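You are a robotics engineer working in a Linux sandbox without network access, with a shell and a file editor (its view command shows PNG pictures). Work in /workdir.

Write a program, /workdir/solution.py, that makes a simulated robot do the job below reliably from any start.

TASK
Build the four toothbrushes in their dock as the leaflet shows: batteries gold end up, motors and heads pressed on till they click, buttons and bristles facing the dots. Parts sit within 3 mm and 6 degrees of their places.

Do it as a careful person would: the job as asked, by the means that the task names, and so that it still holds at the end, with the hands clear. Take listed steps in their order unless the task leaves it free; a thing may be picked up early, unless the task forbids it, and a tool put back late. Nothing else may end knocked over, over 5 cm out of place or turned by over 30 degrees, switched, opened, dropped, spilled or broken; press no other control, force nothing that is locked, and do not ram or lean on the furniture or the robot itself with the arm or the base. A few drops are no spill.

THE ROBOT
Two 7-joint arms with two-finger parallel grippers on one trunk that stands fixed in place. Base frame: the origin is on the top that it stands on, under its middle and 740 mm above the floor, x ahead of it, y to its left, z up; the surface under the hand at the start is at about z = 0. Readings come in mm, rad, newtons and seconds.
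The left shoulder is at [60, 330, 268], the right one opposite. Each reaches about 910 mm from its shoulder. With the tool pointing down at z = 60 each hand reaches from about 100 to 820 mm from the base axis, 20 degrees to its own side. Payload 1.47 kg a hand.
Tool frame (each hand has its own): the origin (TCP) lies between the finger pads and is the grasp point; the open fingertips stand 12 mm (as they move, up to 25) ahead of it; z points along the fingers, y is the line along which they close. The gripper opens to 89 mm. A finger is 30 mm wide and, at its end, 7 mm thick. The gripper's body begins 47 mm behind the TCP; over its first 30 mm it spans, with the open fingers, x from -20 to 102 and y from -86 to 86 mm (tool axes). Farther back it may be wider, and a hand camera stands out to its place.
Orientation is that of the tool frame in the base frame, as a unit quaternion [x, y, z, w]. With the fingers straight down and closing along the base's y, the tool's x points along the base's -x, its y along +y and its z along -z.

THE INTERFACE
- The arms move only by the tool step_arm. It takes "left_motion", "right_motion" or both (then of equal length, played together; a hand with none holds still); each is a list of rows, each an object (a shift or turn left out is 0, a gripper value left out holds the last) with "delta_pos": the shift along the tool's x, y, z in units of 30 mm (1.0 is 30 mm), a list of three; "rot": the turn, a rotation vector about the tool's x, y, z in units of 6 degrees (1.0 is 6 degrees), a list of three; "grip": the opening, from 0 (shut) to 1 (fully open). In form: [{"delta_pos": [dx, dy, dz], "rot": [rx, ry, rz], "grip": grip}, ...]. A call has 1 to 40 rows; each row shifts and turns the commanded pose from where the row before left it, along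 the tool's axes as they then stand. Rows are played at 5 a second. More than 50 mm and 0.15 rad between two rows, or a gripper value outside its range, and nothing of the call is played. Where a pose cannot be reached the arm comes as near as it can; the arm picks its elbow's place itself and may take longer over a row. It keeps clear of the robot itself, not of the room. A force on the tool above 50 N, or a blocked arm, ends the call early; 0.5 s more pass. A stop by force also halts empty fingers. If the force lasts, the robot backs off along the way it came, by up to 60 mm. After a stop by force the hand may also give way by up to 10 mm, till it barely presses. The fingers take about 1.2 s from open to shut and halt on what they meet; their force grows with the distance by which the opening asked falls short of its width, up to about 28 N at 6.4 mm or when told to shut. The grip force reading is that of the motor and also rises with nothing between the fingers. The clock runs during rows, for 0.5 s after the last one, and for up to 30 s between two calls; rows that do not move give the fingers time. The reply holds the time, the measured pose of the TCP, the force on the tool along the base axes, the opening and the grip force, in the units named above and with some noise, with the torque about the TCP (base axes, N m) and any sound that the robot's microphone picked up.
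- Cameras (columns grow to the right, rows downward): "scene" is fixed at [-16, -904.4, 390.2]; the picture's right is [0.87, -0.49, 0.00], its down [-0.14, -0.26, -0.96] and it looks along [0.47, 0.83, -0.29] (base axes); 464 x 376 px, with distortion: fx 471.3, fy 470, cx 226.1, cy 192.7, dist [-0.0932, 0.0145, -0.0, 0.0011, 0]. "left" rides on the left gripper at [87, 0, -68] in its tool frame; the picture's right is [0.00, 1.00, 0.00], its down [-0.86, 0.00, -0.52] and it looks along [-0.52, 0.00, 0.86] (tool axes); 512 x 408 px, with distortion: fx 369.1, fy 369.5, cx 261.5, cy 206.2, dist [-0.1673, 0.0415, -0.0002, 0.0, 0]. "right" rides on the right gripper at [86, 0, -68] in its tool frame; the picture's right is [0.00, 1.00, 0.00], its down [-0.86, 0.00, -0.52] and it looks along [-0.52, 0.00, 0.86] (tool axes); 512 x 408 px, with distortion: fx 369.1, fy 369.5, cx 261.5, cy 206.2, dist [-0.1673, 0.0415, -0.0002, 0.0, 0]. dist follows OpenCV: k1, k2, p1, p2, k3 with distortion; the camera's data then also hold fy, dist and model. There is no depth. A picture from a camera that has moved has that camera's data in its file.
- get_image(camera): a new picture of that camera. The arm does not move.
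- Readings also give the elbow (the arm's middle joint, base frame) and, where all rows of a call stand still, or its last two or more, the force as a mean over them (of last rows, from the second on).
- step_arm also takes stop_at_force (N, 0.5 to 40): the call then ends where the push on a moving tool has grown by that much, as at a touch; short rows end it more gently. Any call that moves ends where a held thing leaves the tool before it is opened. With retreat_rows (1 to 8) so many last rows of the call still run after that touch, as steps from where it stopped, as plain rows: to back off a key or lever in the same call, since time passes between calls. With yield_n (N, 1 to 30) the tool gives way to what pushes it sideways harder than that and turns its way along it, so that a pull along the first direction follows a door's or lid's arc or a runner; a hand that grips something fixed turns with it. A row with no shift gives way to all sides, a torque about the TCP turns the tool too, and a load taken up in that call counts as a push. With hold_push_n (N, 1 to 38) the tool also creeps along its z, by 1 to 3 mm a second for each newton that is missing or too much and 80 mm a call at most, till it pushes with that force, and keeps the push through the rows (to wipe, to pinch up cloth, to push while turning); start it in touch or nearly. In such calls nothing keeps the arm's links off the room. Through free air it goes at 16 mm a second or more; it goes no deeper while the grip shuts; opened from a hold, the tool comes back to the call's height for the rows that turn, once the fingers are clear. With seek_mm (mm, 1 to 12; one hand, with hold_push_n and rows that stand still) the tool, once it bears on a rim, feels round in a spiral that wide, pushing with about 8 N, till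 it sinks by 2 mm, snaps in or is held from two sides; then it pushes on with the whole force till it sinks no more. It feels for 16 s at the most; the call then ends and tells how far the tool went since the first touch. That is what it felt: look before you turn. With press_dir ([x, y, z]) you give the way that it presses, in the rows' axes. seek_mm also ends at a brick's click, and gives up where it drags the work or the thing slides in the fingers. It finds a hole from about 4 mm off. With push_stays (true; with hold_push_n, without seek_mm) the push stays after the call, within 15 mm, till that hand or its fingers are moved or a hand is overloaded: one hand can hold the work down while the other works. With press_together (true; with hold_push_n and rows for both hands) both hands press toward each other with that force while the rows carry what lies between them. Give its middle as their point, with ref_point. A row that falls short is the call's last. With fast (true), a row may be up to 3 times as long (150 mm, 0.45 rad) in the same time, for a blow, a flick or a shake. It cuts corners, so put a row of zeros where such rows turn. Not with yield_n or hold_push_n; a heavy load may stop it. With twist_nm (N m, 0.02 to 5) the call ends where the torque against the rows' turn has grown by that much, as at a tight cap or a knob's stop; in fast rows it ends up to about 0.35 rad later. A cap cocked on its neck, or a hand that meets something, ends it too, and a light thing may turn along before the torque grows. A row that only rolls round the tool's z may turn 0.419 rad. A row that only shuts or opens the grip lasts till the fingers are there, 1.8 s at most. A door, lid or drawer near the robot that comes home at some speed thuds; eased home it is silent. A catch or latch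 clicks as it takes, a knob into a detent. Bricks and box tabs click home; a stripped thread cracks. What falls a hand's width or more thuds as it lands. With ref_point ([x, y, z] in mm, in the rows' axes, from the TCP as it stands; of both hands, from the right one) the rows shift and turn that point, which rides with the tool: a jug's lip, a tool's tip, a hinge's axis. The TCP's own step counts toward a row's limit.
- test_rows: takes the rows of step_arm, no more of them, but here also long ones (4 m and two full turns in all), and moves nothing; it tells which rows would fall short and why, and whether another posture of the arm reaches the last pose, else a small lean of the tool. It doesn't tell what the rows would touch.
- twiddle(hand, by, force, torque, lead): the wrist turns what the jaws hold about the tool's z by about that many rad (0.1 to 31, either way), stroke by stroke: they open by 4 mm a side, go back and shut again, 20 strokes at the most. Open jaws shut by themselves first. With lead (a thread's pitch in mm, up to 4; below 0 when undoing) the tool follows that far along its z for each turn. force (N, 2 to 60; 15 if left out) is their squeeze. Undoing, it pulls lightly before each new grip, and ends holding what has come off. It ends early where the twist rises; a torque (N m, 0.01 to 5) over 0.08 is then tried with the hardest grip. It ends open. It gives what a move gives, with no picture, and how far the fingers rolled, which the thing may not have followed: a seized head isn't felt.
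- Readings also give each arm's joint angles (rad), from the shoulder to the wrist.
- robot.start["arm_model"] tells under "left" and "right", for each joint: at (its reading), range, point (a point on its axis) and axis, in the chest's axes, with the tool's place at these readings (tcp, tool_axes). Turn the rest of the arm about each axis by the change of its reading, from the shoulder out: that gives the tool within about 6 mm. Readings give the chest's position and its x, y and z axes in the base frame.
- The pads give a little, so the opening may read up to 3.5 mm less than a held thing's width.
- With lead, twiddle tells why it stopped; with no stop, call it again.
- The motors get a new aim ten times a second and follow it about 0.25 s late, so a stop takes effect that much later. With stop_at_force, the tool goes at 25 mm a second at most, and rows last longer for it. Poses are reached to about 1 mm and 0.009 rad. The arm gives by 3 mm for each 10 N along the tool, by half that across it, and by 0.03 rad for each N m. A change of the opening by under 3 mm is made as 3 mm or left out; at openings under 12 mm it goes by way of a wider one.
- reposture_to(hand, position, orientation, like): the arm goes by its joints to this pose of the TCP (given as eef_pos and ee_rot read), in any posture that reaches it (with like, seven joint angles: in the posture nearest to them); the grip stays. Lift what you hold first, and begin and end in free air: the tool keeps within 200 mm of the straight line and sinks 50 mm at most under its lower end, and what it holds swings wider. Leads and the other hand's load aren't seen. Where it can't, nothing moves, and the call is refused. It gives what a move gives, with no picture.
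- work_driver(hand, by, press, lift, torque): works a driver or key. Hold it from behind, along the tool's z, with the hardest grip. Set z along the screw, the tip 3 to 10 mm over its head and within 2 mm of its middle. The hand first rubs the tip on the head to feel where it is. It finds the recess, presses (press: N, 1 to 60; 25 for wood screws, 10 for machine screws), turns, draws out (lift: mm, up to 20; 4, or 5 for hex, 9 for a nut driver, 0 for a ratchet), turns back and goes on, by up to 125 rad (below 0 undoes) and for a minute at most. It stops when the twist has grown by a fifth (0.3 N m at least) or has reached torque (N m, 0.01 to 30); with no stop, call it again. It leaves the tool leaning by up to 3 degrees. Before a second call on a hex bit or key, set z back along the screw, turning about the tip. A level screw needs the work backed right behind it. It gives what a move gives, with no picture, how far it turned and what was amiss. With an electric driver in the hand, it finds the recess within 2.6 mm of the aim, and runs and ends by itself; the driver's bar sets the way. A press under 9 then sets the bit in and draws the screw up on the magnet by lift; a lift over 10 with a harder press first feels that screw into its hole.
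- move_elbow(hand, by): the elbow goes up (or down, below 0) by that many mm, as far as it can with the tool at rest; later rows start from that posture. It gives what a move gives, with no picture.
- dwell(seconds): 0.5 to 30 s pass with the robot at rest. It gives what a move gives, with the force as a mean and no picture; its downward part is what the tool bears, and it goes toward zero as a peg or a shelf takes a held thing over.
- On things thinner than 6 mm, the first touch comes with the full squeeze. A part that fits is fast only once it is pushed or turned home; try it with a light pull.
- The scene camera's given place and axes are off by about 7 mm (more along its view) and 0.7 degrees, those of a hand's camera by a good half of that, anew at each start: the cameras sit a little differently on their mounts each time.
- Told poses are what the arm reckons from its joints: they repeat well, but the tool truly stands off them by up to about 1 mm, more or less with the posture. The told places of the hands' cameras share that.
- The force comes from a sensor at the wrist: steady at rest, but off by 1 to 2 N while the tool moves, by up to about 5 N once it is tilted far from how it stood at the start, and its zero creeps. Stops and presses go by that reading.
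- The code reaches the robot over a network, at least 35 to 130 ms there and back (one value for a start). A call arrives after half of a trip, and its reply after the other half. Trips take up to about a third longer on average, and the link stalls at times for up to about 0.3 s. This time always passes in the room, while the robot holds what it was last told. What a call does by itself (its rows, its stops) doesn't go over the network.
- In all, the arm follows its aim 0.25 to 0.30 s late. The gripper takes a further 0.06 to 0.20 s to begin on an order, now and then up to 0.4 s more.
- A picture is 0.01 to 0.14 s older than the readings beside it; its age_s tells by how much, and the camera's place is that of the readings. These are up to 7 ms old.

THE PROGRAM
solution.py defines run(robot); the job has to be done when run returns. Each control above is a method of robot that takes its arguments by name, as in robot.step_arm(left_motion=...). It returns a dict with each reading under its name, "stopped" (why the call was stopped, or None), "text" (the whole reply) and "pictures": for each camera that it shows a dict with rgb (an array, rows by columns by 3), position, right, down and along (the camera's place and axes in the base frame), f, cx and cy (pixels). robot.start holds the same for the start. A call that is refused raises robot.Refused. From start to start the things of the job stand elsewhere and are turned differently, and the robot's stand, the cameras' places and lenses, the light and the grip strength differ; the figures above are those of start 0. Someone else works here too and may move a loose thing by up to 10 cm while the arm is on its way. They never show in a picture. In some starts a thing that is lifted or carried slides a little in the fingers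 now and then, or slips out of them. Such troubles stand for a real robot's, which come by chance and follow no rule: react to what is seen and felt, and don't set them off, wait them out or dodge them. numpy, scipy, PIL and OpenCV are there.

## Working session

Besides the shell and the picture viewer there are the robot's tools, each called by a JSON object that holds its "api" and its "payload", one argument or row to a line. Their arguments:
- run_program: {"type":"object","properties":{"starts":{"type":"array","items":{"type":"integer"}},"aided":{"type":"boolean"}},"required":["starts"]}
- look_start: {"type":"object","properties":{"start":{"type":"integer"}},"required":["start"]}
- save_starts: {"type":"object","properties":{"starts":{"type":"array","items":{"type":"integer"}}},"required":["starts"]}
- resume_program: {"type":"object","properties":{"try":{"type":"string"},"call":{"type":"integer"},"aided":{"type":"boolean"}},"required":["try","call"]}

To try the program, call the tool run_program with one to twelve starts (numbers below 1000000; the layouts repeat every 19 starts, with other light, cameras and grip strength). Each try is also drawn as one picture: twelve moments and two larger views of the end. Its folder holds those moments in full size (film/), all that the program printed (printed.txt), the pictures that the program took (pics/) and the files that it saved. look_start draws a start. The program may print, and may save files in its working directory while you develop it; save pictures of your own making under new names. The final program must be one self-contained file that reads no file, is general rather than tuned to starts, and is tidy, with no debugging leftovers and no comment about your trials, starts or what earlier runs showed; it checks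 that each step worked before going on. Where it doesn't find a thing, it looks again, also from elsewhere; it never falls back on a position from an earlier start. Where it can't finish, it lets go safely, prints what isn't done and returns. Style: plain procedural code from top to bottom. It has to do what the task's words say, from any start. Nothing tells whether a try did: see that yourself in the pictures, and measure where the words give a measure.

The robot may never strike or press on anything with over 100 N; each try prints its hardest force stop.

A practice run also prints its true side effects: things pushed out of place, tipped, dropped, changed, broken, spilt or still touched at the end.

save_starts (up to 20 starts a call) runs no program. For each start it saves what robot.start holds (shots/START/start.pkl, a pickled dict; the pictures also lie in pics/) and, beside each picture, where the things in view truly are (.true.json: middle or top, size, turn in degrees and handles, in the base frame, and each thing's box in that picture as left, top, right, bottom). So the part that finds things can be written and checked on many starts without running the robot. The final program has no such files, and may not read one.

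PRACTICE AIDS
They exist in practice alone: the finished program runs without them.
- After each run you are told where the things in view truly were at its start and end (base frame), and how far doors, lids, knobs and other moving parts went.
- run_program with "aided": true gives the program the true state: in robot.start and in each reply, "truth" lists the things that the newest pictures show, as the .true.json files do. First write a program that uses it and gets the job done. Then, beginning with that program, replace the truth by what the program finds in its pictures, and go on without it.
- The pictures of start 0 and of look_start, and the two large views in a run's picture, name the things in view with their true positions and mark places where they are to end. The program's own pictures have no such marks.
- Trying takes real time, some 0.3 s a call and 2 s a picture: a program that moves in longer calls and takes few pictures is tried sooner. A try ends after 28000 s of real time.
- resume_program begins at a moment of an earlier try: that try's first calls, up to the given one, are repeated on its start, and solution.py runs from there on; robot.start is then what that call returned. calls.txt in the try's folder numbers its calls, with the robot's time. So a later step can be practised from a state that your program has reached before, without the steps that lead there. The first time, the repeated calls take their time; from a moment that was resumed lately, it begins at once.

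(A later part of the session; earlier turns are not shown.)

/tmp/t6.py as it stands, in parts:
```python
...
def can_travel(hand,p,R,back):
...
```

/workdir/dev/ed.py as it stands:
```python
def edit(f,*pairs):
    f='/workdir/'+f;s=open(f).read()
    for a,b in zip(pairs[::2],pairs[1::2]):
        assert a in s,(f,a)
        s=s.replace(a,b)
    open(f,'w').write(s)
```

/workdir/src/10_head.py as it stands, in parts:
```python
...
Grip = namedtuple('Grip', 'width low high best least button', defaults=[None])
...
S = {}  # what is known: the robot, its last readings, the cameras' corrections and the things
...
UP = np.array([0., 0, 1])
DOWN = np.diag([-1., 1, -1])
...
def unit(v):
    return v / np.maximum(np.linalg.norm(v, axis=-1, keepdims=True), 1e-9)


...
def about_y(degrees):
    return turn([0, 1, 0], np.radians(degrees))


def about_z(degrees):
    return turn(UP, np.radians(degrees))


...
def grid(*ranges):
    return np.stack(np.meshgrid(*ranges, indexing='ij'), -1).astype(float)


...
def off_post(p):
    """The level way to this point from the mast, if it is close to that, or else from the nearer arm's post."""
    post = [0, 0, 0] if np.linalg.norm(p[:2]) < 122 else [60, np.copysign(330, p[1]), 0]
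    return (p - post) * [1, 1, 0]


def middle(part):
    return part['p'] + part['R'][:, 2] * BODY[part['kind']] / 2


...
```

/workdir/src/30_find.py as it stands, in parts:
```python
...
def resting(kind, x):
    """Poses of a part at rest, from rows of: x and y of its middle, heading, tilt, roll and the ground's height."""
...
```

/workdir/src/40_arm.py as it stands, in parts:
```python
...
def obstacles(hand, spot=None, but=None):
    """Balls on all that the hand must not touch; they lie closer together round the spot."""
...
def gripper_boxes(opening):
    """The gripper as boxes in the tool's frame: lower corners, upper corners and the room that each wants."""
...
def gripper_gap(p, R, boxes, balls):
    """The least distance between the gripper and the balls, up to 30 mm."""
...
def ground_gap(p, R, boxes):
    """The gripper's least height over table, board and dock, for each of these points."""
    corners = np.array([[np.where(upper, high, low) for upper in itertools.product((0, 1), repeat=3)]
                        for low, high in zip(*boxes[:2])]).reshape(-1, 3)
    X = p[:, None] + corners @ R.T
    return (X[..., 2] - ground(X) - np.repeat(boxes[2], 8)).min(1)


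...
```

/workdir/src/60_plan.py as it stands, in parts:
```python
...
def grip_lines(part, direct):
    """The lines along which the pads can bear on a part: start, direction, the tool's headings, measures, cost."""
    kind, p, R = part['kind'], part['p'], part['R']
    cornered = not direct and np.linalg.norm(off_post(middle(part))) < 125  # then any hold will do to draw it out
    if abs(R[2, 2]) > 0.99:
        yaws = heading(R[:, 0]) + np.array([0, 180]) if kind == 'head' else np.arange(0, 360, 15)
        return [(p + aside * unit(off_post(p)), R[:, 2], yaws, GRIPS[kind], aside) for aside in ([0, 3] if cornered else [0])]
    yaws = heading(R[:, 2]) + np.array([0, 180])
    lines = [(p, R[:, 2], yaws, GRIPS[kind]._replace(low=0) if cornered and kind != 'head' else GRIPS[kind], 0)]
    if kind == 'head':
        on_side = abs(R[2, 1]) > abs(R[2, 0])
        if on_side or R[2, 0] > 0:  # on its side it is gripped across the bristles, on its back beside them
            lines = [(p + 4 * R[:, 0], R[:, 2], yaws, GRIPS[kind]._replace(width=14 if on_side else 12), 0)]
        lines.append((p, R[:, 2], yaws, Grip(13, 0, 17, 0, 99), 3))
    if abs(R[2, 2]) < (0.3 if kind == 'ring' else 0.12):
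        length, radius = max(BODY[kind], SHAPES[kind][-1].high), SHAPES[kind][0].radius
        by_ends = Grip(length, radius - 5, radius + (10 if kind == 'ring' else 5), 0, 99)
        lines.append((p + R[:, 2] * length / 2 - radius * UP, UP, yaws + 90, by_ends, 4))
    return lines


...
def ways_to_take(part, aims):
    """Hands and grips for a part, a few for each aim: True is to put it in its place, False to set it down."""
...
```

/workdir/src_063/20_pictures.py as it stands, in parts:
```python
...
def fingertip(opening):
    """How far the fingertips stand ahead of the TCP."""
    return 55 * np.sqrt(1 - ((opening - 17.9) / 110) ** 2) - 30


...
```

```bash
cd /workdir; export OMP_NUM_THREADS=1 OPENBLAS_NUM_THREADS=1; grep -n "def fingertip" -A6 src/*.py; cat > /tmp/t7.py <<'E'
import sys
sys.argv=['','src'];__name__='x'
exec(open('/workdir/dev/t_foot4.py').read())
b=[q for q in S['parts'] if q['kind']=='battery'][3]
for a in (0,35,70):
  r=53.3;x,y=r*np.cos(np.radians(a)),r*np.sin(np.radians(a))
  p,R=resting('battery',np.array([[x,y,a-90,90,0,0.]]));b.update(p=p[0],R=R[0],state='loose',hemmed_in=True)
  balls=obstacles('left',middle(b),b);out=unit(off_post(middle(b)))
  print('bearing',a)
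  for flip in (0,180):
    for pitch in (15,22,30,37,45,52,60,67,75):
        R=about_z(a)@about_y(pitch)@about_z(flip)@DOWN
        boxes=gripper_boxes(53.5);tip=fingertip(48.5);best=None
        for dr in np.arange(-10,40,1.):
            for z in np.arange(0,45,1.):
                p=middle(b)*[1,1,0]+dr*out+z*UP
                if min(ground_gap(p[None],R,boxes)[0],ground_gap(p[None],R,gripper_boxes(48.5))[0])<0.6:continue
                pts=grid(np.arange(-7,7.1,.5),np.arange(-7,7.1,.5)).reshape(-1,2);pts=pts[np.linalg.norm(pts,axis=1)<7]
                X=(middle(b)+pts[:,:1]*out+pts[:,1:]*UP-p)@R
                cov=((np.abs(X[:,0])<15)&(X[:,2]<tip)).mean()
                if cov>0 and (best is None or cov>best[0]):
                    g=gripper_gap(p,R,boxes,balls)
                    if g>0.5:best=(cov,dr,z,g)
                break
        print('  ',flip,pitch,None if best is None else np.round(best,2).tolist())
E
timeout 500 python3 /tmp/t7.py
```

```text
src/20_pictures.py:3:def fingertip(opening):
src/20_pictures.py-4-    """How far the fingertips stand ahead of the TCP."""
src/20_pictures.py-5-    return 55 * np.sqrt(1 - ((opening - 17.9) / 110) ** 2) - 30
src/20_pictures.py-6-
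src/20_pictures.py-7-
src/20_pictures.py-8-def colours(view):
src/20_pictures.py-9-    return cv2.GaussianBlur(view['rgb'].astype(np.float32) / 255, (0, 0), 0.6)
bearing 0
   0 15 None
   0 22 None
   0 30 None
   0 37 None
   0 45 [0.1, 18.0, 28.0, 0.53]
   0 52 [0.12, 19.0, 27.0, 1.16]
   0 60 [0.22, 19.0, 26.0, 1.0]
   0 67 [0.34, 19.0, 25.0, 1.34]
   0 75 None
   180 15 None
   180 22 [0.05, 23.0, 28.0, 0.59]
   180 30 [0.21, 16.0, 28.0, 0.72]
   180 37 [0.1, 18.0, 28.0, 1.26]
   180 45 None
   180 52 None
   180 60 None
   180 67 None
   180 75 None
bearing 35
   0 15 None
   0 22 None
   0 30 None
   0 37 None
   0 45 [0.1, 18.0, 28.0, 0.53]
   0 52 [0.12, 19.0, 27.0, 1.16]
   0 60 [0.22, 19.0, 26.0, 1.0]
   0 67 [0.34, 19.0, 25.0, 1.34]
   0 75 None
   180 15 None
   180 22 [0.08, 22.0, 28.0, 0.68]
   180 30 [0.21, 16.0, 28.0, 0.72]
   180 37 [0.1, 18.0, 28.0, 1.26]
   180 45 None
   180 52 None
   180 60 None
   180 67 None
   180 75 None
bearing 70
   0 15 None
   0 22 None
   0 30 None
   0 37 None
   0 45 [0.02, 20.0, 28.0, 0.94]
   0 52 [0.12, 19.0, 27.0, 1.16]
   0 60 [0.22, 19.0, 26.0, 1.0]
   0 67 [0.34, 19.0, 25.0, 1.34]
   0 75 None
   180 15 [0.12, 22.0, 27.0, 1.02]
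   180 22 [0.33, 14.0, 28.0, 0.56]
   180 30 [0.21, 16.0, 28.0, 0.72]
   180 37 [0.1, 18.0, 28.0, 1.26]
   180 45 None
   180 52 None
   180 60 None
   180 67 None
   180 75 None
```

```bash
cd /workdir; export OMP_NUM_THREADS=1 OPENBLAS_NUM_THREADS=1; python3 - <<'E'
exec(open('dev/ed.py').read())
edit('src/60_plan.py','''        by_ends = Grip(length, radius - 5, radius + (10 if kind == 'ring' else 5), 0, 99)
        lines.append((p + R[:, 2] * length / 2 - radius * UP, UP, yaws + 90, by_ends, 4))
''','''        under, by_ends = p + R[:, 2] * length / 2 - radius * UP, Grip(length, radius - 5, radius + (10 if kind == 'ring' else 5), 0, 99)
        lines.append((under, UP, yaws + 90, by_ends, 4))
        if cornered and part['hemmed_in'] and kind == 'battery':
            lines.append((under + 3 * unit(off_post(under)), UP, yaws + 90, by_ends._replace(low=8, high=13), 7))
''')
E
cat > /tmp/t8.py <<'E'
import sys
sys.argv=['','src'];__name__='x'
exec(open('/workdir/dev/t_foot4.py').read())
exec(open('/tmp/t6.py').read().split('[3]\n',1)[1].split('for (x,y,yaw)')[0])
b=[q for q in S['parts'] if q['kind']=='battery'][3]
for (x,y,yaw) in ((50,21.8,-53),(43.5,30.5,-55),(53.3,0,90),(18,50.2,-20),(47,-25,62)):
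    p,R=resting('battery',np.array([[x,y,yaw,90,0,0.]]));b.update(p=p[0],R=R[0],state='loose',hemmed_in=True)
    print(x,y,middle(b))
    for hand,g,_ in ways_to_take(b,(False,)):
        S['last'][hand+'_opening']=g['opening']
        print(hand,round(g['cost'],1),g['p'].round(),g['R'][:,2].round(2),g['R'][:,0].round(2),g['back'].round(),can_travel(hand,g['p'],g['R'],g['back'])[0])
E
timeout 500 python3 /tmp/t8.py | cut -c1-200
```

```text
50 21.8 [50.  21.8  7. ]
43.5 30.5 [43.5 30.5  7. ]
53.3 0 [53.3  0.   7. ]
18 50.2 [18.  50.2  7. ]
47 -25 [ 47. -25.   7.]
```

```bash
cd /workdir; export OMP_NUM_THREADS=1 OPENBLAS_NUM_THREADS=1; python3 - <<'E'
exec(open('dev/ed.py').read())
edit('src/60_plan.py','''        under, by_ends = p + R[:, 2] * length / 2 - radius * UP, Grip(length, radius - 5, radius + (10 if kind == 'ring' else 5), 0, 99)
        lines.append((under, UP, yaws + 90, by_ends, 4))
        if cornered and part['hemmed_in'] and kind == 'battery':
            lines.append((under + 3 * unit(off_post(under)), UP, yaws + 90, by_ends._replace(low=8, high=13), 7))
''','''        by_ends = Grip(length, radius - 5, radius + (10 if kind == 'ring' else 5), 0, 99)
        lines.append((p + R[:, 2] * length / 2 - radius * UP, UP, yaws + 90, by_ends, 4))
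''')
E
cat src/20_pictures.py; tail -c 200 src/50_look.py | od -c | tail -3;  tail -c 50 src/60_plan.py | od -c | tail -3; tail -c 20 src/40_arm.py | od -c
```

```text
# ---------------------------------------------------------------- pictures

def fingertip(opening):
    """How far the fingertips stand ahead of the TCP."""
    return 55 * np.sqrt(1 - ((opening - 17.9) / 110) ** 2) - 30


def colours(view):
    return cv2.GaussianBlur(view['rgb'].astype(np.float32) / 255, (0, 0), 0.6)


def make_view(picture, hand, tool, opening):
    view = {'hand': hand, 'tool': tool, 'opening': opening, 'paints': {}, 'dist': np.array(picture['dist'], float),
            'lens': (picture['f'], picture['fy'], picture['cx'], picture['cy']),
            'told_p': np.array(picture['position'], float),
            'told_R': Rotation.from_matrix(np.stack([picture[k] for k in ('right', 'down', 'along')], 1)).as_matrix(),
            'rgb': picture['rgb']}
    view['lab'] = cv2.cvtColor(colours(view), cv2.COLOR_RGB2Lab)
    return mount(view, S['mount'][hand])


def mount(view, correction):
    """Puts the camera where it truly sits: a shift (mm) and a turn (0.01 rad) in its own axes."""
    view['p'] = view['told_p'] + view['told_R'] @ correction[:3]
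    view['R'] = view['told_R'] @ Rotation.from_rotvec(correction[3:] / 100).as_matrix()
    return view


def project(view, X):
    P = (X - view['p']) @ view['R']
    depth = np.maximum(P[..., 2], 1e-3)
    x, y = np.clip(P[..., 0] / depth, -1.5, 1.5), np.clip(P[..., 1] / depth, -1.5, 1.5)
    k1, k2, p1, p2 = view['dist'][:4]
    fx, fy, cx, cy = view['lens']
    r2 = x * x + y * y
    gain = 1 + r2 * (k1 + k2 * r2)
    return np.stack([fx * (x * gain + 2 * p1 * x * y + p2 * (r2 + 2 * x * x)) + cx,
                     fy * (y * gain + p1 * (r2 + 2 * y * y) + 2 * p2 * x * y) + cy], -1)


def on_level(view, pixels, z):
    """Where the rays through these pixels meet a level plane."""
    fx, fy, cx, cy = view['lens']
    lens = np.array([[fx, 0, cx], [0, fy, cy], [0, 0, 1]])
    xy = cv2.undistortPointsIter(pixels[:, None], lens, view['dist'], None, None, (cv2.TERM_CRITERIA_COUNT, 20, 0))
    rays = np.c_[xy[:, 0], np.ones(len(xy))] @ view['R'].T
    return view['p'] + rays * ((z - view['p'][2]) / rays[:, 2:])


def sample(image, pixels):
    """The image at these pixels, zero outside it."""
    flat = pixels.reshape(-1, pixels.shape[-2], 2).astype(np.float32)
    return cv2.remap(image, flat, None, cv2.INTER_LINEAR).reshape(pixels.shape[:-1] + image.shape[2:])


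def unlike(view, paint):
    """How far each pixel's colour is from that paint: 0 within its ranges, about 100 for quite another colour."""
    if paint not in view['paints']:
        hue, saturation, value = cv2.split(cv2.cvtColor(colours(view) / S['white'][view['hand']], cv2.COLOR_RGB2HSV))
        hues, saturations, values = PAINTS[paint]
        angle = np.radians(np.maximum(np.abs(wrap(hue - sum(hues) / 2)) - (hues[1] - hues[0]) / 2, 0))
        along, across = saturation * np.cos(angle), saturation * np.sin(angle)
        square = (along - np.clip(along, *saturations)) ** 2 + (1.5 * across) ** 2 + (value - np.clip(value, *values)) ** 2
        view['paints'][paint] = cv2.convertScaleAbs(200 * np.sqrt(square))
    return view['paints'][paint]


def paint_map(view, paint):
    """How much each pixel looks like that paint, from 0 to 1."""
    return np.clip(1 - unlike(view, paint).astype(np.float32) / {'black': 120, 'wood': 24}.get(paint, 40), 0, 1)


def blank(image, view, X, rim):
    """Blanks the convex outline of these points, and a rim of so many pixels."""
    if ((X - view['p']) @ view['R'][:, 2]).min() > 5:
        hull = cv2.convexHull(project(view, X).round().astype(np.int32))
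        cv2.fillConvexPoly(image, hull, 0)
        if rim:
            cv2.polylines(image, [hull], True, 0, 2 * rim)


def band_points(part, band):
    ends = np.array([[[*band.shift, band.low]], [[*band.shift, band.high]]])
    return (ends + band.radius * circle(16)).reshape(-1, 3) @ part['R'].T + part['p']


def open_to_view(view, known=(), fingers=True):
    """1 where a picture shows neither the fingers nor one of the known parts, else 0."""
    image = np.ones(view['rgb'].shape[:2], np.float32)
    p, R = view['tool']
    half, tip = view['opening'] / 2, fingertip(view['opening'])
    for side in (-1, 1) if fingers else ():
        for box in (((-15, 15), (half, half + 7), (tip, tip - 42)), ((-9, 9), (half, half + 13), (tip - 10, tip - 42)),
                    ((-15, 15), (half, half + 20), (tip - 38, -50))):
            blank(image, view, (grid(*box).reshape(-1, 3) * [1, side, 1]) @ R.T + p, 4)
    for part in known:
        for band in SHAPES[part['kind']]:
            blank(image, view, band_points(part, band), 1)
    return image


def from_above(views, images, masks, X):
    """Mean of the views' images at a grid of points; places that few views show count for less."""
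    total, count = 0, 0.5
    for view, image, mask in zip(views, images, masks):
        pixels = project(view, X)
        total, count = total + sample(image * mask, pixels), count + sample(mask, pixels)
    return total / count


def find_edges(view, X, across, reach):
    """The strongest edge near each point, sought along 'across': its pixel, the search direction, its strength."""
    pixels = project(view, X)
    normal = unit(project(view, X + 0.1 * across) - pixels)
    steps = np.arange(-reach - 1.5, reach + 1.51, 0.5)
    line = pixels[:, None] + steps[:, None] * normal[:, None]
    profile = sum(sample(view['lab'], line + k * (normal[:, None, ::-1] * [1, -1])) for k in (-1, 0, 1)) / 3
    slope = np.linalg.norm(profile[:, 4:] - profile[:, :-4], axis=2)
    before, here, after, steps = slope[:, :-2], slope[:, 1:-1], slope[:, 2:], steps[3:-3]
    peak = (here >= before) & (here >= after)
    best = (np.arange(len(X)), np.argmax(peak * here * np.exp(-0.7 * (steps / reach) ** 2), 1))
    bend = np.maximum(2 * here[best] - before[best] - after[best], 1e-6)
    offset = steps[best[1]] + 0.25 * np.clip((after[best] - before[best]) / bend, -1, 1)
    height, width = view['lab'].shape[:2]
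    inside = ((line > 1) & (line < [width - 2, height - 2])).all((1, 2))
    return pixels + offset[:, None] * normal, normal, here[best] * peak.any(1) * inside


# ---------------------------------------------------------------- the dock and the cameras

def match_dock(view, centre, span, yaws, heights, mm):
    """Best match of the dock's top in one picture: its score and the dock's pose."""
    template = np.zeros((104, 270), np.float32)
    template[10:94, 10:260] = 1
    for hole in HOLES:
        cv2.circle(template, (int(hole[1]) + 135, 60), 13, 0, -1)
        cv2.circle(template, (int(hole[1]) + 135, 26), 8, 0.6, -1)
    template = cv2.resize(template, None, fx=1 / mm, fy=1 / mm, interpolation=cv2.INTER_AREA)
    plan = grid(np.arange(-60 - span, 44 + span, mm), np.arange(-135 - span, 135 + span, mm), [0])[:, :, 0]
    plan[..., :2] += (mm - 1) / 2
    light = np.ascontiguousarray(view['lab'][..., 0])
    best = (-1, None)
    for R, dz in itertools.product(about_z(yaws), heights):
        pixels = project(view, plan @ R.T + centre + dz * UP).astype(np.float32)
        flat = cv2.remap(light, pixels, None, cv2.INTER_LINEAR, borderMode=cv2.BORDER_REPLICATE)
        _, score, _, (column, row) = cv2.minMaxLoc(cv2.matchTemplate(flat, template, cv2.TM_CCOEFF_NORMED))
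        if score > best[0]:
            best = (score, (centre + R @ [row * mm - span, column * mm - span, dz], R))
    return best


def dock_marks(view, dock, mask):
    """The holes and dots that a picture shows whole: their places on the dock and their pixels."""
    ring = circle(32)
    design = np.c_[ring[:, :2], np.ones(len(ring))]
    marks, pixels = [], []
    for mark, nominal in [(hole, 13.3) for hole in HOLES] + [(dot, 8.0) for dot in DOTS]:
        centre, radius = dock[0] + dock[1] @ mark, nominal
        for reach in (6, 3, 2):
            edge, _, strength = find_edges(view, centre + radius * ring, ring, reach)
            radial = ((on_level(view, edge, centre[2]) - centre) * ring).sum(1) - radius
            usable = weight = (strength > 4) * (sample(mask, edge) > 0.9) * 1.0
            for scale in (2, 1, 0.5, 0.3):
                x = np.linalg.lstsq(design * weight[:, None], radial * weight, rcond=None)[0]
                weight = usable / np.sqrt(1 + ((radial - design @ x) / scale) ** 4)
            centre, radius = centre + [x[0], x[1], 0], radius + x[2]
        if (weight > 0.7).mean() > 0.8 and abs(radius - nominal) < 1.5:
            marks.append(mark)
            pixels.append(project(view, centre))
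    return np.array(marks), np.array(pixels)


def calibrate(hand, views):
    """Finds how this hand's camera sits on its mount, and the dock's pose, from pictures of the dock; tells if it could."""
    centre, R = S['dock']
    seen = []
    for view in views:
        score, dock = match_dock(view, centre, 36, heading(R[:, 0]) + np.arange(-3, 4, 3), range(-16, 17, 4), 1)
        marks, pixels = dock_marks(view, dock, open_to_view(view))
        if score > 0.6 and len(marks) >= 3:
            seen.append((view, marks, pixels))
    if len(seen) < 4:
        return False

    def misfit(x):
        errors = [project(mount(view, x[:6]), marks @ about_z(x[9]).T + x[6:9]) - pixels for view, marks, pixels in seen]
        return np.concatenate([e.ravel() for e in errors] + [0.01 * x[:6]])

    x = least_squares(misfit, np.r_[np.zeros(6), centre, heading(R[:, 0])], loss='soft_l1', f_scale=0.5).x
    S['mount'][hand] = x[:6]
    S['dock'] = (np.array([x[6], x[7], DOCK_TOP]), about_z(x[9]))
    for view in views:
        mount(view, x[:6])
    return True


def balance(hand, views):
    """Takes the camera's exposure and colour cast from the grey mat."""
    mat = grid(np.linspace(-140, 140, 20), np.linspace(-400, 400, 40), [0]).reshape(-1, 3)
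    mat = mat @ S['board'][1].T + S['board'][0]
    mat = mat[ground(mat) == BOARD_TOP]
    greys = [sample(colours(view), project(view, mat))[sample(open_to_view(view), project(view, mat)) > 0.99]
             for view in views]
    S['white'][hand] = (np.median(np.concatenate(greys), 0) / [0.51, 0.525, 0.55]).astype(np.float32)


def read_dots(views):
    """The colour of the dot beside each hole."""
    dots = (DOTS[:, None] + 4 * circle(8)) @ S['dock'][1].T + S['dock'][0]
    masks = [open_to_view(view) for view in views]
    votes = [from_above(views, [paint_map(view, colour) for view in views], masks, dots).mean(1) for colour in COLOURS]
    return [COLOURS[i] for i in linear_sum_assignment(-np.array(votes).T)[1]]


0000260   a   r   t   )   }       w   a   s       n   o   t       f   o
0000300   u   n   d   '   )  \n  \n  \n
0000310
0000040   w   a   y   [   '   c   o   s   t   '   ]   )   )   ,       3
0000060   )  \n
0000062
0000000       o   f       t   h   e       f   i   n   g   e   r   s   '
0000020   )  \n  \n  \n
0000024
```

```bash
cd /workdir; cat src/30_find.py
```

```text
# ---------------------------------------------------------------- finding things

def cylinder_outline(band, foot, R, eye, share):
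    axis = R[:, None, :, 2]
    along = ((eye - foot) * axis).sum(2, keepdims=True)
    near = eye - foot - along * axis + 1e-6
    graze = np.arccos(np.minimum(band.radius / np.linalg.norm(near, axis=2, keepdims=True), 0.95))
    near = unit(near)
    beside = np.cross(axis, near)
    for side in (-1, 1):
        radial = np.cos(graze) * near + side * np.sin(graze) * beside
        yield foot + band.radius * radial + (band.low + share * (band.high - band.low)) * axis, axis * (band.high - band.low), radial
    for side, height, shows in zip((-1, 1), (band.low, band.high), band.ends):
        facing = side * (along - height) > 0
        angle = np.where(facing & shows, np.pi + (2 * share - 1) * (np.pi - graze), (2 * share - 1) * graze)
        radial = np.cos(angle) * near + np.sin(angle) * beside
        yield (foot + band.radius * radial + height * axis, np.cross(axis, radial) * np.pi * band.radius,
               np.where(facing & (not shows), -radial, radial) + side * axis)


def box_outline(band, foot, R, eye, share):
    axes, half = R.transpose(2, 0, 1)[:, :, None], (*band.box, (band.high - band.low) / 2)
    centre = foot + axes[2] * (band.low + band.high) / 2
    for i, j, k in ((0, 1, 2), (1, 2, 0), (2, 0, 1)):
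        for one, two in itertools.product((-axes[j], axes[j]), (-axes[k], axes[k])):
            edge = centre + half[j] * one + half[k] * two
            on_outline = ((eye - edge) * one).sum(2, keepdims=True) * ((eye - edge) * two).sum(2, keepdims=True) < 0
            yield edge + (1.6 * share[::2] - 0.7) * half[i] * axes[i], 3 * half[i] * axes[i] * on_outline, one + two


def outline(band, p, R, eye, count=6):
    """Points round a band as seen from the eye, for many poses: places, outward directions, lengths in view."""
    foot, share = (p + R[:, :, :2] @ band.shift)[:, None], (np.arange(count)[:, None] + 0.5) / count
    pieces = [np.broadcast_arrays(*piece) for piece in (box_outline if band.box else cylinder_outline)(band, foot, R, eye, share)]
    points, tangents, outward = (np.concatenate(column, 1) for column in zip(*pieces))
    normal = np.cross(tangents, unit(points - eye))
    sign = np.sign((normal * outward).sum(2, keepdims=True))
    return points, unit(normal) * sign, np.linalg.norm(normal, axis=2)


def likeness(kind, colour, p, R, views, masks, soft=2.0):
    """How well the part's paints lie inside its outline and not outside, for many poses; 1 is perfect."""
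    total, count = np.zeros(len(p)), np.full(len(p), 0.5)
    for view, mask in zip(views, masks):
        rows = np.flatnonzero(sample(view['lab'], project(view, p + R[:, :, 2] * BODY[kind] / 2)[:, None]).any((1, 2)))
        gain, seen, whole = 0, 0, 0
        for band in SHAPES[kind] if len(rows) else ():
            if band.paint:
                image = unlike(view, colour if band.paint == 'own' else band.paint)
                points, normal, length = outline(band, p[rows], R[rows], view['p'], 5)
                inner = project(view, points - normal * min(soft, 0.35 * band.radius, 2 if kind == 'ring' else soft))
                outer = project(view, points + normal * soft)
                facing = np.sign(band.shift[0]) * (unit(view['p'] - p[rows]) * R[rows, :, 0]).sum(1, keepdims=True)
                length = length * np.clip(1.2 + 2 * facing, 0, 1)  # a head's bristles and back hide each other
                length = length * (0.4 if band.paint == 'white' else 1)
                weight = length * sample(mask, inner)
                inside, outside = sample(image, inner) / 200, 0.4 + (sample(image, outer) / 200 - 0.4) * sample(mask, outer)
                gain += (weight * (outside - inside) / (outside + 2 * inside + 0.08)).sum(1)
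                seen, whole = seen + weight.sum(1), whole + length.sum(1)
        if len(rows):
            total[rows] += gain / whole
            count[rows] += seen / whole
    return total / count


def resting(kind, x):
    """Poses of a part at rest, from rows of: x and y of its middle, heading, tilt, roll and the ground's height."""
    R = about_z(x[:, 2]) @ about_y(x[:, 3]) @ about_z(x[:, 4])
    centre = x[:, :3] * [1, 1, 0]
    rise = np.abs(R[:, 2, 2])
    centre[:, 2] = x[:, 5] + rise * BODY[kind] / 2 + np.sqrt(1 - rise ** 2) * SHAPES[kind][0].radius
    propped = (kind == 'head') * (x[:, 3] == 90) * 3.8 * R[:, 2, 0]  # a head lies on its bristles or its back
    return centre - R[:, :, 2] * BODY[kind] / 2, about_z(x[:, 2]) @ about_y(x[:, 3] + propped) @ about_z(x[:, 4])


def plan_grid(centre, half_size, z, mm):
    return grid(np.arange(-half_size[0], half_size[0], mm) + centre[0],
                np.arange(-half_size[1], half_size[1], mm) + centre[1], [z])[:, :, 0]


def may_hold_part(X):
    """False for points inside the robot, the leaflet or the towel."""
    ok = np.ones(X.shape[:-1], bool)
    for band in FLANGES + [FOOT]:
        ok &= np.linalg.norm(X[..., :2] - band.shift, axis=-1) > band.radius
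    local = (X - S['leaflet'][0]) @ S['leaflet'][1]
    ok &= (local[..., 0] < LEAFLET_LEAN * local[..., 2]) | (np.abs(local[..., 1]) > LEAFLET_WIDTH / 2)
    for outline_xy in S['cloths']:
        cover = np.zeros((400, 800), np.float32)
        cv2.fillPoly(cover, [(outline_xy[:, ::-1] / 2.5 + [400, 50]).astype(np.int32)], 1)
        ok &= sample(cover, X[..., 1::-1] / 2.5 + [400, 50]) < 0.5
    return ok


def search(part, views, centre, half_size):
    """The likeliest pose of a part in a region of the table, where no other known part is, and its score."""
    kind, colour = part['kind'], part['colour']
    masks = [open_to_view(view, others(part)) for view in views]
    for view, mask in zip(views, masks):
        for dot in DOTS:
            blank(mask, view, (dot + 9 * circle(12)) @ S['dock'][1].T + S['dock'][0], 1)
    band = SHAPES[kind][-1 if kind == 'head' else 0]
    height, rolls = (band.low + band.high) / 2, (0, 90, 180, 270) if kind == 'head' else [0]
    plan = plan_grid(centre, half_size, 0, 3)
    plan[..., 2] = ground(plan)

    def grounds_near(X):
        return ground(X[:, None] + (3 if kind == 'ring' else 8) * circle(4))

    def layer(band, z):
        images = [paint_map(view, colour if band.paint == 'own' else band.paint) for view in views]
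        paint = from_above(views, images, masks, plan + z * UP)
        return cv2.GaussianBlur(paint, (0, 0), band.radius / 5) - cv2.GaussianBlur(paint, (0, 0), band.radius / 1.5)

    standing = layer(band, height) + (layer(SHAPES[kind][1], 44) if kind == 'battery' else 0)
    ways = [(band, standing, [0], 20), (band, layer(band, band.radius), [90], 14),
            (band, layer(band, 0.7 * (height + band.radius)), [30, 55], 5)]
    if kind in ('battery', 'motor'):
        ways.append((band, layer(band, BODY[kind] - height), [180], 8))
    if kind == 'head':
        ways += [(SHAPES[kind][0], ways[1][1], [55, 90], 8), (band, standing, [15], 2)]
    starts = []
    for band, paint, tilts, count in ways:
        peaks = np.argwhere((paint == cv2.dilate(paint, np.ones((5, 5)))) & (paint > 0.03) & may_hold_part(plan))
        peaks = plan[tuple(peaks[np.argsort(-paint[tuple(peaks.T)])[:count]].T)]
        for tilt in tilts:
            yaws = range(0, 360, 20) if 0 < tilt < 180 or kind == 'head' else [0]
            for yaw, roll in itertools.product(yaws, rolls if tilt else [0]):
                offset = about_z(yaw) @ about_y(tilt) @ about_z(roll) @ [*band.shift, (band.low + band.high - BODY[kind]) / 2]
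                for spot, levels in zip(peaks - offset, grounds_near(peaks - offset)):
                    starts += [[*spot[:2], yaw, tilt, roll, level] for level in set(levels)]
    if not starts:
        return {'score': 0}

    def score(x, soft):
        p, R = resting(kind, x)
        centres = p + R[:, :, 2] * BODY[kind] / 2
        possible = may_hold_part(centres[:, None])[:, 0] & (grounds_near(centres) == x[:, 5:]).any(1)
        for decoy in S['decoys']:
            possible &= np.linalg.norm(centres - decoy, axis=1) > 20
        at_step = np.ptp(ground(centres[:, None] + 0.5 * max(BODY[kind], 24) * circle(8)), axis=1) > 0
        doubt = np.where(x[:, 3] % 90 == 0, 0, np.where(at_step, 0.05, 0.25))
        doubt += (kind == 'head') * 0.2 * (np.abs(x[:, 3]) > 25)
        return likeness(kind, colour, p, R, views, masks, soft) * (1 - doubt) * possible

    x = np.array(starts)
    scores = score(x, 4)
    way = np.where(x[:, 3] % 90 == 0, x[:, 3], 45)
    x = np.concatenate([x[way == w][np.argsort(-scores[way == w])[:6]] for w in np.unique(way)])
    for soft, step, keep in ((3.5, 1, 6), (2, 0.5, 3), (2, 0.2, 1)):
        spread = step * np.array([[5, 5, 12 * (kind == 'head' or tilt % 180 != 0), 10 * (tilt % 90 != 0), 0, 0]
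                                  for tilt in x[:, 3]])
        x, scores = climb(lambda rows: score(rows, soft), x, spread, 5)
        x = x[np.argsort(-scores)[:keep]]
        slides = np.c_[about_z(x[:, 2])[:, :2, 0], np.zeros((len(x), 4))] * BODY[kind] * step
        variants = x[:, None] + slides[:, None] * np.repeat(np.linspace(-0.4, 0.4, 17), 2)[:, None]
        variants[:, ::2, 5] = np.where(x[:, 5:] == 0, BOARD_TOP, 0)
        variants = np.concatenate([variants + [0, 0, 0, 0, roll, 0] for roll in rolls], 1)
        scores = score(variants.reshape(-1, 6), soft).reshape(len(x), -1)
        x, scores = variants[np.arange(len(x)), scores.argmax(1)], scores.max(1)
    p, R = resting(kind, x)
    return {'p': p[0], 'R': R[0], 'score': scores[0]}


def fit_edges(bands, p, R, views, masks, axes, give, reaches=(6, 3, 2)):
    """Moves a pose till the bands' outlines lie on the pictures' edges.

    'give' tells how far it may be off: mm along the columns of 'axes' and degrees about them, at the bands' middle.
    Gives the pose and the share of the outline that found its edge."""
    pivot = p + R[:, 2] * (bands[0].low + bands[-1].high) / 2
    give = np.array(give, float) * np.repeat([1, np.pi / 180], 3)
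    x, agreed = np.zeros(6), 0

    def moved(x):
        spin = Rotation.from_rotvec(axes @ (x * give)[3:]).as_matrix()
        return pivot + spin @ (p - pivot) + axes @ (x * give)[:3], spin @ R

    for reach in reaches:
        p_now, R_now = moved(x)
        edges = []
        for view, mask in zip(views, masks):
            lines = [outline(band, p_now[None], R_now[None], view['p'], 16) for band in bands]
            points, normal, length = (np.concatenate([line[i][0] for line in lines]) for i in range(3))
            pixels, across, strength = find_edges(view, points, normal, reach)
            shown = np.sqrt(np.minimum(length / 30, 2)) * (sample(mask, project(view, points)) > 0.9)
            edges.append((view, (points - p_now) @ R_now, pixels, across, shown, np.clip(strength / 8 - 0.3, 0, 1)))
        shown, clear = (np.concatenate([edge[i] for edge in edges]) for i in (4, 5))

        def errors(x):
            p_try, R_try = moved(x)
            return np.concatenate([((project(view, local @ R_try.T + p_try) - pixels) * across).sum(1)
                                   for view, local, pixels, across, _, _ in edges])

        for scale in reach * np.array([1, 0.5, 0.3, 0.25]):
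            error = errors(x)
            slope = np.stack([errors(x + 0.01 * step) - error for step in np.eye(6)], 1) / 0.01
            weight = shown * clear / (1 + (error / scale) ** 2) / 1.5
            x += np.linalg.lstsq(np.r_[slope * weight[:, None], np.eye(6)], -np.r_[error * weight, x], rcond=None)[0]
        agreed = (shown ** 2 * clear * (np.abs(errors(x)) < 1)).sum() / max((shown ** 2).sum(), 1e-6)
    return *moved(x), agreed


def find_leaflet(views):
    """The middle of the leaflet's foot and the way it leans, from where it hides the wooden table."""
    masks = [open_to_view(view) for view in views]
    woods = [paint_map(view, 'wood') for view in views]
    half = LEAFLET_WIDTH / 2
    foot = grid([0], np.linspace(-half + 8, half - 8, 30), [0]).reshape(-1, 3)
    sides = np.array([[LEAFLET_LEAN * z, side * half, z] for side in (-1, 1) for z in range(4, 60, 6)])
    outward = np.r_[np.tile([-1, 0, 0], (len(foot), 1)), np.sign(sides) * [0, 1, 0]]

    def score(x, soft):
        frames = about_z(x[:, 2]).transpose(0, 2, 1)
        outer, inner = ((np.r_[foot, sides] + k * soft * outward) @ frames + x[:, None] * [1, 1, 0] for k in (1, -1))
        return (from_above(views, woods, masks, outer) - from_above(views, woods, masks, inner)).mean(1)

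    centre, R = S['board']
    x = grid(np.arange(165, 260, 6), np.arange(-120, 121, 12), np.arange(-12, 13, 3)).reshape(-1, 3)
    x = np.c_[((x * [1, 1, 0]) @ R.T + centre)[:, :2], x[:, 2] + heading(R[:, 0])]
    x = x[np.argsort(-score(x, 8))[:6]]
    x, scores = climb(lambda rows: score(rows, 3), x, np.tile([4, 10, 1.5], (len(x), 1)), 10, 40)
    best = x[scores.argmax()]
    return best * [1, 1, 0], about_z(best[2])


def find_cloths(views):
    """Outlines of the patches of a part's colour that are too large for a part."""
    X = plan_grid(S['board'][0], (420, 660), 15, 3)
    masks = [open_to_view(view) for view in views]
    cloths = []
    for colour in COLOURS:
        patch = (from_above(views, [paint_map(view, colour) for view in views], masks, X) > 0.35).astype(np.uint8)
        patch = cv2.morphologyEx(patch, cv2.MORPH_CLOSE, np.ones((2, 2)))
        patch = cv2.morphologyEx(patch, cv2.MORPH_OPEN, cv2.getStructuringElement(cv2.MORPH_ELLIPSE, (19, 19)))
        for contour in cv2.findContours(patch, cv2.RETR_EXTERNAL, cv2.CHAIN_APPROX_SIMPLE)[0]:
            cloths.append(X[contour[:, 0, 1], contour[:, 0, 0], :2])
    return cloths


def find_parts(views, parts):
    """Finds these parts anywhere on the table, the clearest first, so that no two share a place."""
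    for part in parts:
        part['state'] = 'lost'
    region = (S['board'][0], (400, 620))
    guesses = [search(part, views, *region) for part in parts]
    while max(guess['score'] for guess in guesses) > FAINT:
        best = int(np.argmax([guess['score'] for guess in guesses]))
        parts[best].update(guesses[best], state='loose')
        guesses[best] = {'score': 0}
        for i, guess in enumerate(guesses):
            if guess['score'] and np.linalg.norm(middle({**parts[i], **guess}) - middle(parts[best])) < 60:
                guesses[i] = search(parts[i], views, *region)


def refine(part, views, give=2):
    """Fits a loose part's pose to the edges in these pictures."""
    masks = [open_to_view(view, in_front(part)) for view in views]
    if abs(part['R'][2, 2]) > 0.9999:
        gives = (give, give, 0.2, 0, 0, 2 * give ** 2 * (part['kind'] == 'head'))
    else:
        gives = (give, give, 0.7 * give, *[(4 if part['kind'] == 'ring' else 1.5) * give] * 3)
    part['p'], part['R'], _ = fit_edges(SHAPES[part['kind']], part['p'], part['R'], views, masks, np.eye(3), gives)


def shows(part, views):
    """How well these pictures show the part in its pose."""
    masks = [open_to_view(view, others(part)) for view in views]
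    return likeness(part['kind'], part['colour'], part['p'][None], part['R'][None], views, masks)[0]


def turn_over(part):
    part['p'], part['R'] = part['p'] + part['R'][:, 2] * BODY[part['kind']], part['R'] @ np.diag([1, -1, -1])


def bore_shows(handle, views):
    """How clearly a bore shows in the handle's upper end: above 0 if it does, 0 if that end is hidden."""
    ends = handle['p'] + np.arange(76.5, 80, 0.5)[:, None, None] * handle['R'][:, 2]
    across = circle(16) @ handle['R'].T
    total, count = 0, 0.02
    for view in views:
        facing = unit(view['p'] - ends[0, 0]) @ handle['R'][:, 2]
        inner, outer = (project(view, ends + radius * across) for radius in (6, 9))
        if facing > 0.25 and sample(open_to_view(view, in_front(handle)), outer).min() > 0.9:
            steps = np.log((sample(view['lab'][..., 0], outer) + 3) / (sample(view['lab'][..., 0], inner) + 3))
            total, count = total + facing ** 2 * (np.median(np.abs(steps), 1).min() - 0.07), count + facing ** 2
    return total / count


def on_edges(bands, p, R, view, mask):
    """How much of the bands' outline lies on edges of the picture that run the same way, for many poses."""
    dy, dx = np.gradient(cv2.GaussianBlur(view['lab'], (0, 0), 1.3), axis=(0, 1))
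    slopes = np.stack([(dx * dx).sum(2), 2 * (dx * dy).sum(2), (dy * dy).sum(2)], 2)
    slopes /= cv2.GaussianBlur(slopes[..., 0] + slopes[..., 2], (0, 0), 3.3)[..., None] + 0.6
    lines = [outline(band, p, R, view['p'], 7) for band in bands]
    points, normal, length = (np.concatenate(column, 1) for column in zip(*lines))
    pixels = project(view, points)
    across = unit(project(view, points + 0.1 * normal) - pixels)
    strength = np.sqrt(np.maximum((sample(slopes, pixels) * across[..., [0, 0, 1]] * across[..., [0, 1, 1]]).sum(2), 0))
    weight = np.minimum(length, 25) * sample(mask, pixels)
    return (weight * strength).sum(1) / (weight.sum(1) + 20)


def painted(part, p, R, view, lowest=0):
    """How much of the part's side shows its own colour toward the camera, from this far up; for many poses."""
    band = SHAPES[part['kind']][part['kind'] == 'battery']
    axis = R[:, None, :, 2]
    X = p[:, None] + axis * np.linspace(max(band.low, lowest), band.high, 14)[1:-1, None]
    facing = unit(np.cross(axis, np.cross(view['p'] - X, axis)))
    pixels = project(view, np.concatenate([X + band.radius * unit(facing + k * np.cross(axis, facing)) for k in (-0.5, 0, 0.5)], 1))
    return sample(paint_map(view, part['colour']), pixels).mean(1)


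def fit_held(part, view):
    """Finds how the held part sits in the fingers, where it may have slid down and tipped since it was last seen."""
    (tool_p, tool_R), grasp = view['tool'], part['grasp']
    bands, mask = SHAPES[part['kind']] + BORES.get(part['kind'], []), open_to_view(view, fingers=False)

    def slid(x):
        tip = about_y(x[:, 3])
        return pads + tip @ (foot - pads) + x[:, :3], tip @ turned

    def score(x):
        feet, frames = slid(x)
        p, R = tool_p + feet @ tool_R.T, tool_R @ frames
        size = np.linalg.norm(x * [1, 0, 1, 0.6], axis=1)
        along_sight = (unit(x[:, :3] * [1, 0, 1]) @ unit(EYE - pads)) ** 8 * np.where(x[:, 3] * sag < 10, 1, 0.3)
        doubt = 0.006 * size + (0.08 + 0.3 * along_sight) * (size > 1.4) + np.where(x[:, 3] * sag > 0, 0.1, 0.2) * (x[:, 3] != 0)
        return (on_edges(bands, p, R, view, mask) + 0.5 * likeness(part['kind'], part['colour'], p, R, [view], [mask], 1)
                + 0.4 * painted(part, p, R, view) - doubt)

    foot, turned = grasp['in_hand']
    spine = foot + np.arange(BODY[part['kind']])[:, None] * turned[:, 2]
    pads = spine[np.linalg.norm(spine - (fingertip(grasp['width']) - 10) * UP, axis=1).argmin()]
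    lever = np.cross(spine.mean(0) - pads, grasp['down'])[1]
    sag = np.sign(lever) * (abs(lever) > 4)  # the way in which its weight tips it
    downs = unit(np.linspace(grasp['down'], -tool_R[2], 13) * [1, 0, 1])
    upright = np.abs(downs @ turned[:, 2]).min() > 0.97
    slides = np.unique((np.arange(0, 20, 0.5)[:, None, None] * downs).round().reshape(-1, 3), axis=0)
    tips = [0] if upright else [tip for tip in range(-33, 34, 3) if abs(tip) < 19 or tip * sag > 0 and abs(lever) > 9]
    starts = np.array([[*slide, tip] for slide in slides for tip in tips if np.linalg.norm(slide) >= abs(tip) // 8])
    x = np.array([rows[score(rows).argmax()] for rows in starts + np.arange(-1.6, 1.7, 0.8)[:, None, None] * [0, 1, 0, 0]])
    x = (np.r_[x, np.zeros((1, 4))] * [1, 0, 1, 1] + np.arange(-2, 2.1, 0.25)[:, None, None] * [0, 1, 0, 0]).reshape(-1, 4)
    best = x[score(x).argmax()]
    if np.linalg.norm(best[[0, 2, 3]]) > 1.5:
        grasp['in_hand'] = tuple(one[0] for one in slid(best[None] * [1, 0.5, 1, 1]))
    foot, turned = grasp['in_hand']
    p, R, _ = fit_edges(bands, tool_p + tool_R @ foot, tool_R @ turned, [view], [mask],
                        tool_R, (0.15, 0.4, 0.1, 0.05, 0.1, 0), (5, 3, 2))
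    part.update(p=p, R=R)
    grasp.update(seen=((p - tool_p) @ tool_R, tool_R.T @ R), down=-tool_R[2])


def fit_dock(views):
    """Fits the dock's pose to its dots and open holes, and tells how well they agree with the pictures."""
    filled = {part['hole'] for part in others() if part['state'] == 'docked'}
    marks = [Band(0, 0, 8, shift=dot[:2]) for dot in DOTS]
    marks += [Band(0, 0, 13.3, shift=HOLES[hole, :2]) for hole in range(4) if hole not in filled]
    masks = [open_to_view(view, others() + [S['held']] * bool(S['held'])) for view in views]
    p, R, agreed = fit_edges(marks, *S['dock'], views, masks, np.eye(3), (2, 2, 0, 0, 0, 1), (8, 4, 2))
    if agreed > 0.4:
        shift_dock(p, R)
    return agreed > 0.4


def shift_dock(p, R):
    spin = R @ S['dock'][1].T
    for part in others():
        if part['state'] == 'docked':
            part['p'], part['R'] = p + spin @ (part['p'] - S['dock'][0]), spin @ part['R']
    S['dock'] = (p, R)


def place_of(part, z):
    """The point at this height over the part's hole."""
    return (S['dock'][0] + S['dock'][1] @ HOLES[part['hole']]) * [1, 1, 0] + z * UP


def part_below(part):
    """The part that this one goes on or in, or None for a handle."""
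    stack = [other for other in S['parts'] if other['hole'] == part['hole']]
    return dict(zip(SHAPES, [None] + stack))[part['kind']]


def fit_target(part, view):
    """Where the thing stands that the held part is to go on or in, and whether the picture shows it there."""
    guess = place_of(part, 0) if part['kind'] == 'handle' else part_below(part)['p'] * [1, 1, 0]
    mask = open_to_view(view, [part] + in_front(part))
    sight = unit(view['p'] - place_of(part, PLACES[part['kind']].rim))
    p, _, agreed = fit_edges(PLACES[part['kind']].target, guess, np.eye(3), [view], [mask], about_z(heading(sight)),
                             (0.1 + sight[2] ** 2, 1.2, 0, 0, 0, 0))
    return (p, True) if agreed > 0.3 else (guess, False)


def fit_seated(part, view):
    """Fits a part to a picture of its place, and tells whether it sits there."""
    place = PLACES[part['kind']]
    p, R = place_of(part, place.seat), S['dock'][1] @ about_z(180)
    hidden = max(place.shoulder - place.seat, 0)
    bands = [band._replace(low=max(band.low, hidden), ends=(False, band.ends[1]))
             for band in SHAPES[part['kind']] if band.high > hidden]
    mask = open_to_view(view, in_front(part))
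    found, _, agreed = fit_edges(bands, p, R, [view], [mask], np.eye(3), (0.6, 0.6, 3, 0, 0, 0), (8, 4, 2))
    part.update(p=found * [1, 1, 0] + place.seat * UP, R=R)
    paint = painted(part, p[None], R[None], view, hidden)[0]
    if part['kind'] == 'battery':  # its side mirrors the handle, so its top tells the colour better
        paint = sample(paint_map(view, 'gold'), project(view, found + BODY['battery'] * UP + 5 * circle(12))).mean()
    return found[2] < place.seat + 3.5 and agreed > 0.33 and paint > (0.45 if part['kind'] in ('handle', 'motor') else 0.15)


def button_bearing(motor, view):
    """The heading of a standing motor's button, or None if the picture does not show it."""
    body = [Band(5, 37, 12.5, ends=NEITHER), Band(37, 43, 12.5, ends=NEITHER), Band(56, 74, 1.7)]
    p, _, _ = fit_edges(body, motor['p'], np.eye(3), [view], [open_to_view(view, fingers=False)], np.eye(3), (1, 1, 0.3, 0, 0, 0))
    bearings = heading(view['p'] - p) + np.arange(-60, 60.1, 0.5)
    X = grid([14.2], np.linspace(-4.2, 4.2, 22), [BUTTON]).reshape(-1, 3) @ about_z(bearings).transpose(0, 2, 1) + p
    before_body = np.clip(12.3 - np.abs(np.cross(unit((X - view['p']) * [1, 1, 0]), X - p)[..., 2]), 0, 1)
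    below, here, above = (sample(view['lab'], project(view, X + z * UP)) for z in (-10, 0, 10))
    contrast = np.minimum(np.linalg.norm(here - below, axis=2), np.linalg.norm(here - above, axis=2))
    score = (np.clip(contrast / 10 - 0.7, 0, 1) * before_body).sum(1) / (before_body.sum(1) + 3)
    if score.max() < 0.5:
        return None
    return np.average(bearings, weights=np.maximum(score - 0.6 * score.max(), 0))
```

```bash
cd /workdir; python3 - <<'E'
import glob
fs=sorted(glob.glob('src/*.py'))
for f in fs:
    s=open(f).read().rstrip('\n')+'\n'
    open(f,'w').write(s+('' if f==fs[-1] else '\n\n'))
E
cat src/*.py > solution.py; python3 -m py_compile solution.py; awk 'length>135{print FILENAME": "FNR": "length}' solution.py; wc -l solution.py
python3 - <<'E'
import ast,re,collections
s=open('/workdir/solution.py').read();t=ast.parse(s)
names=collections.Counter(n.id for n in ast.walk(t) if isinstance(n,ast.Name) and isinstance(n.ctx,ast.Load))
for n in t.body:
    if isinstance(n,ast.FunctionDef) and not names[n.name]:print('unused',n.name)
    if isinstance(n,ast.Assign):
        for x in ast.walk(n.targets[0]):
            if isinstance(x,ast.Name) and not names[x.id]:print('unused',x.id)
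print(re.findall(r'.*(?:open\(|pickle|truth|debug|TODO|trial|start \d).*',s))
E
cp solution.py final_068.py; rm -rf src_068; cp -r src src_068; diff final_063.py final_068.py | wc -l
```

```text
1932 solution.py
unused run
[]
84
```

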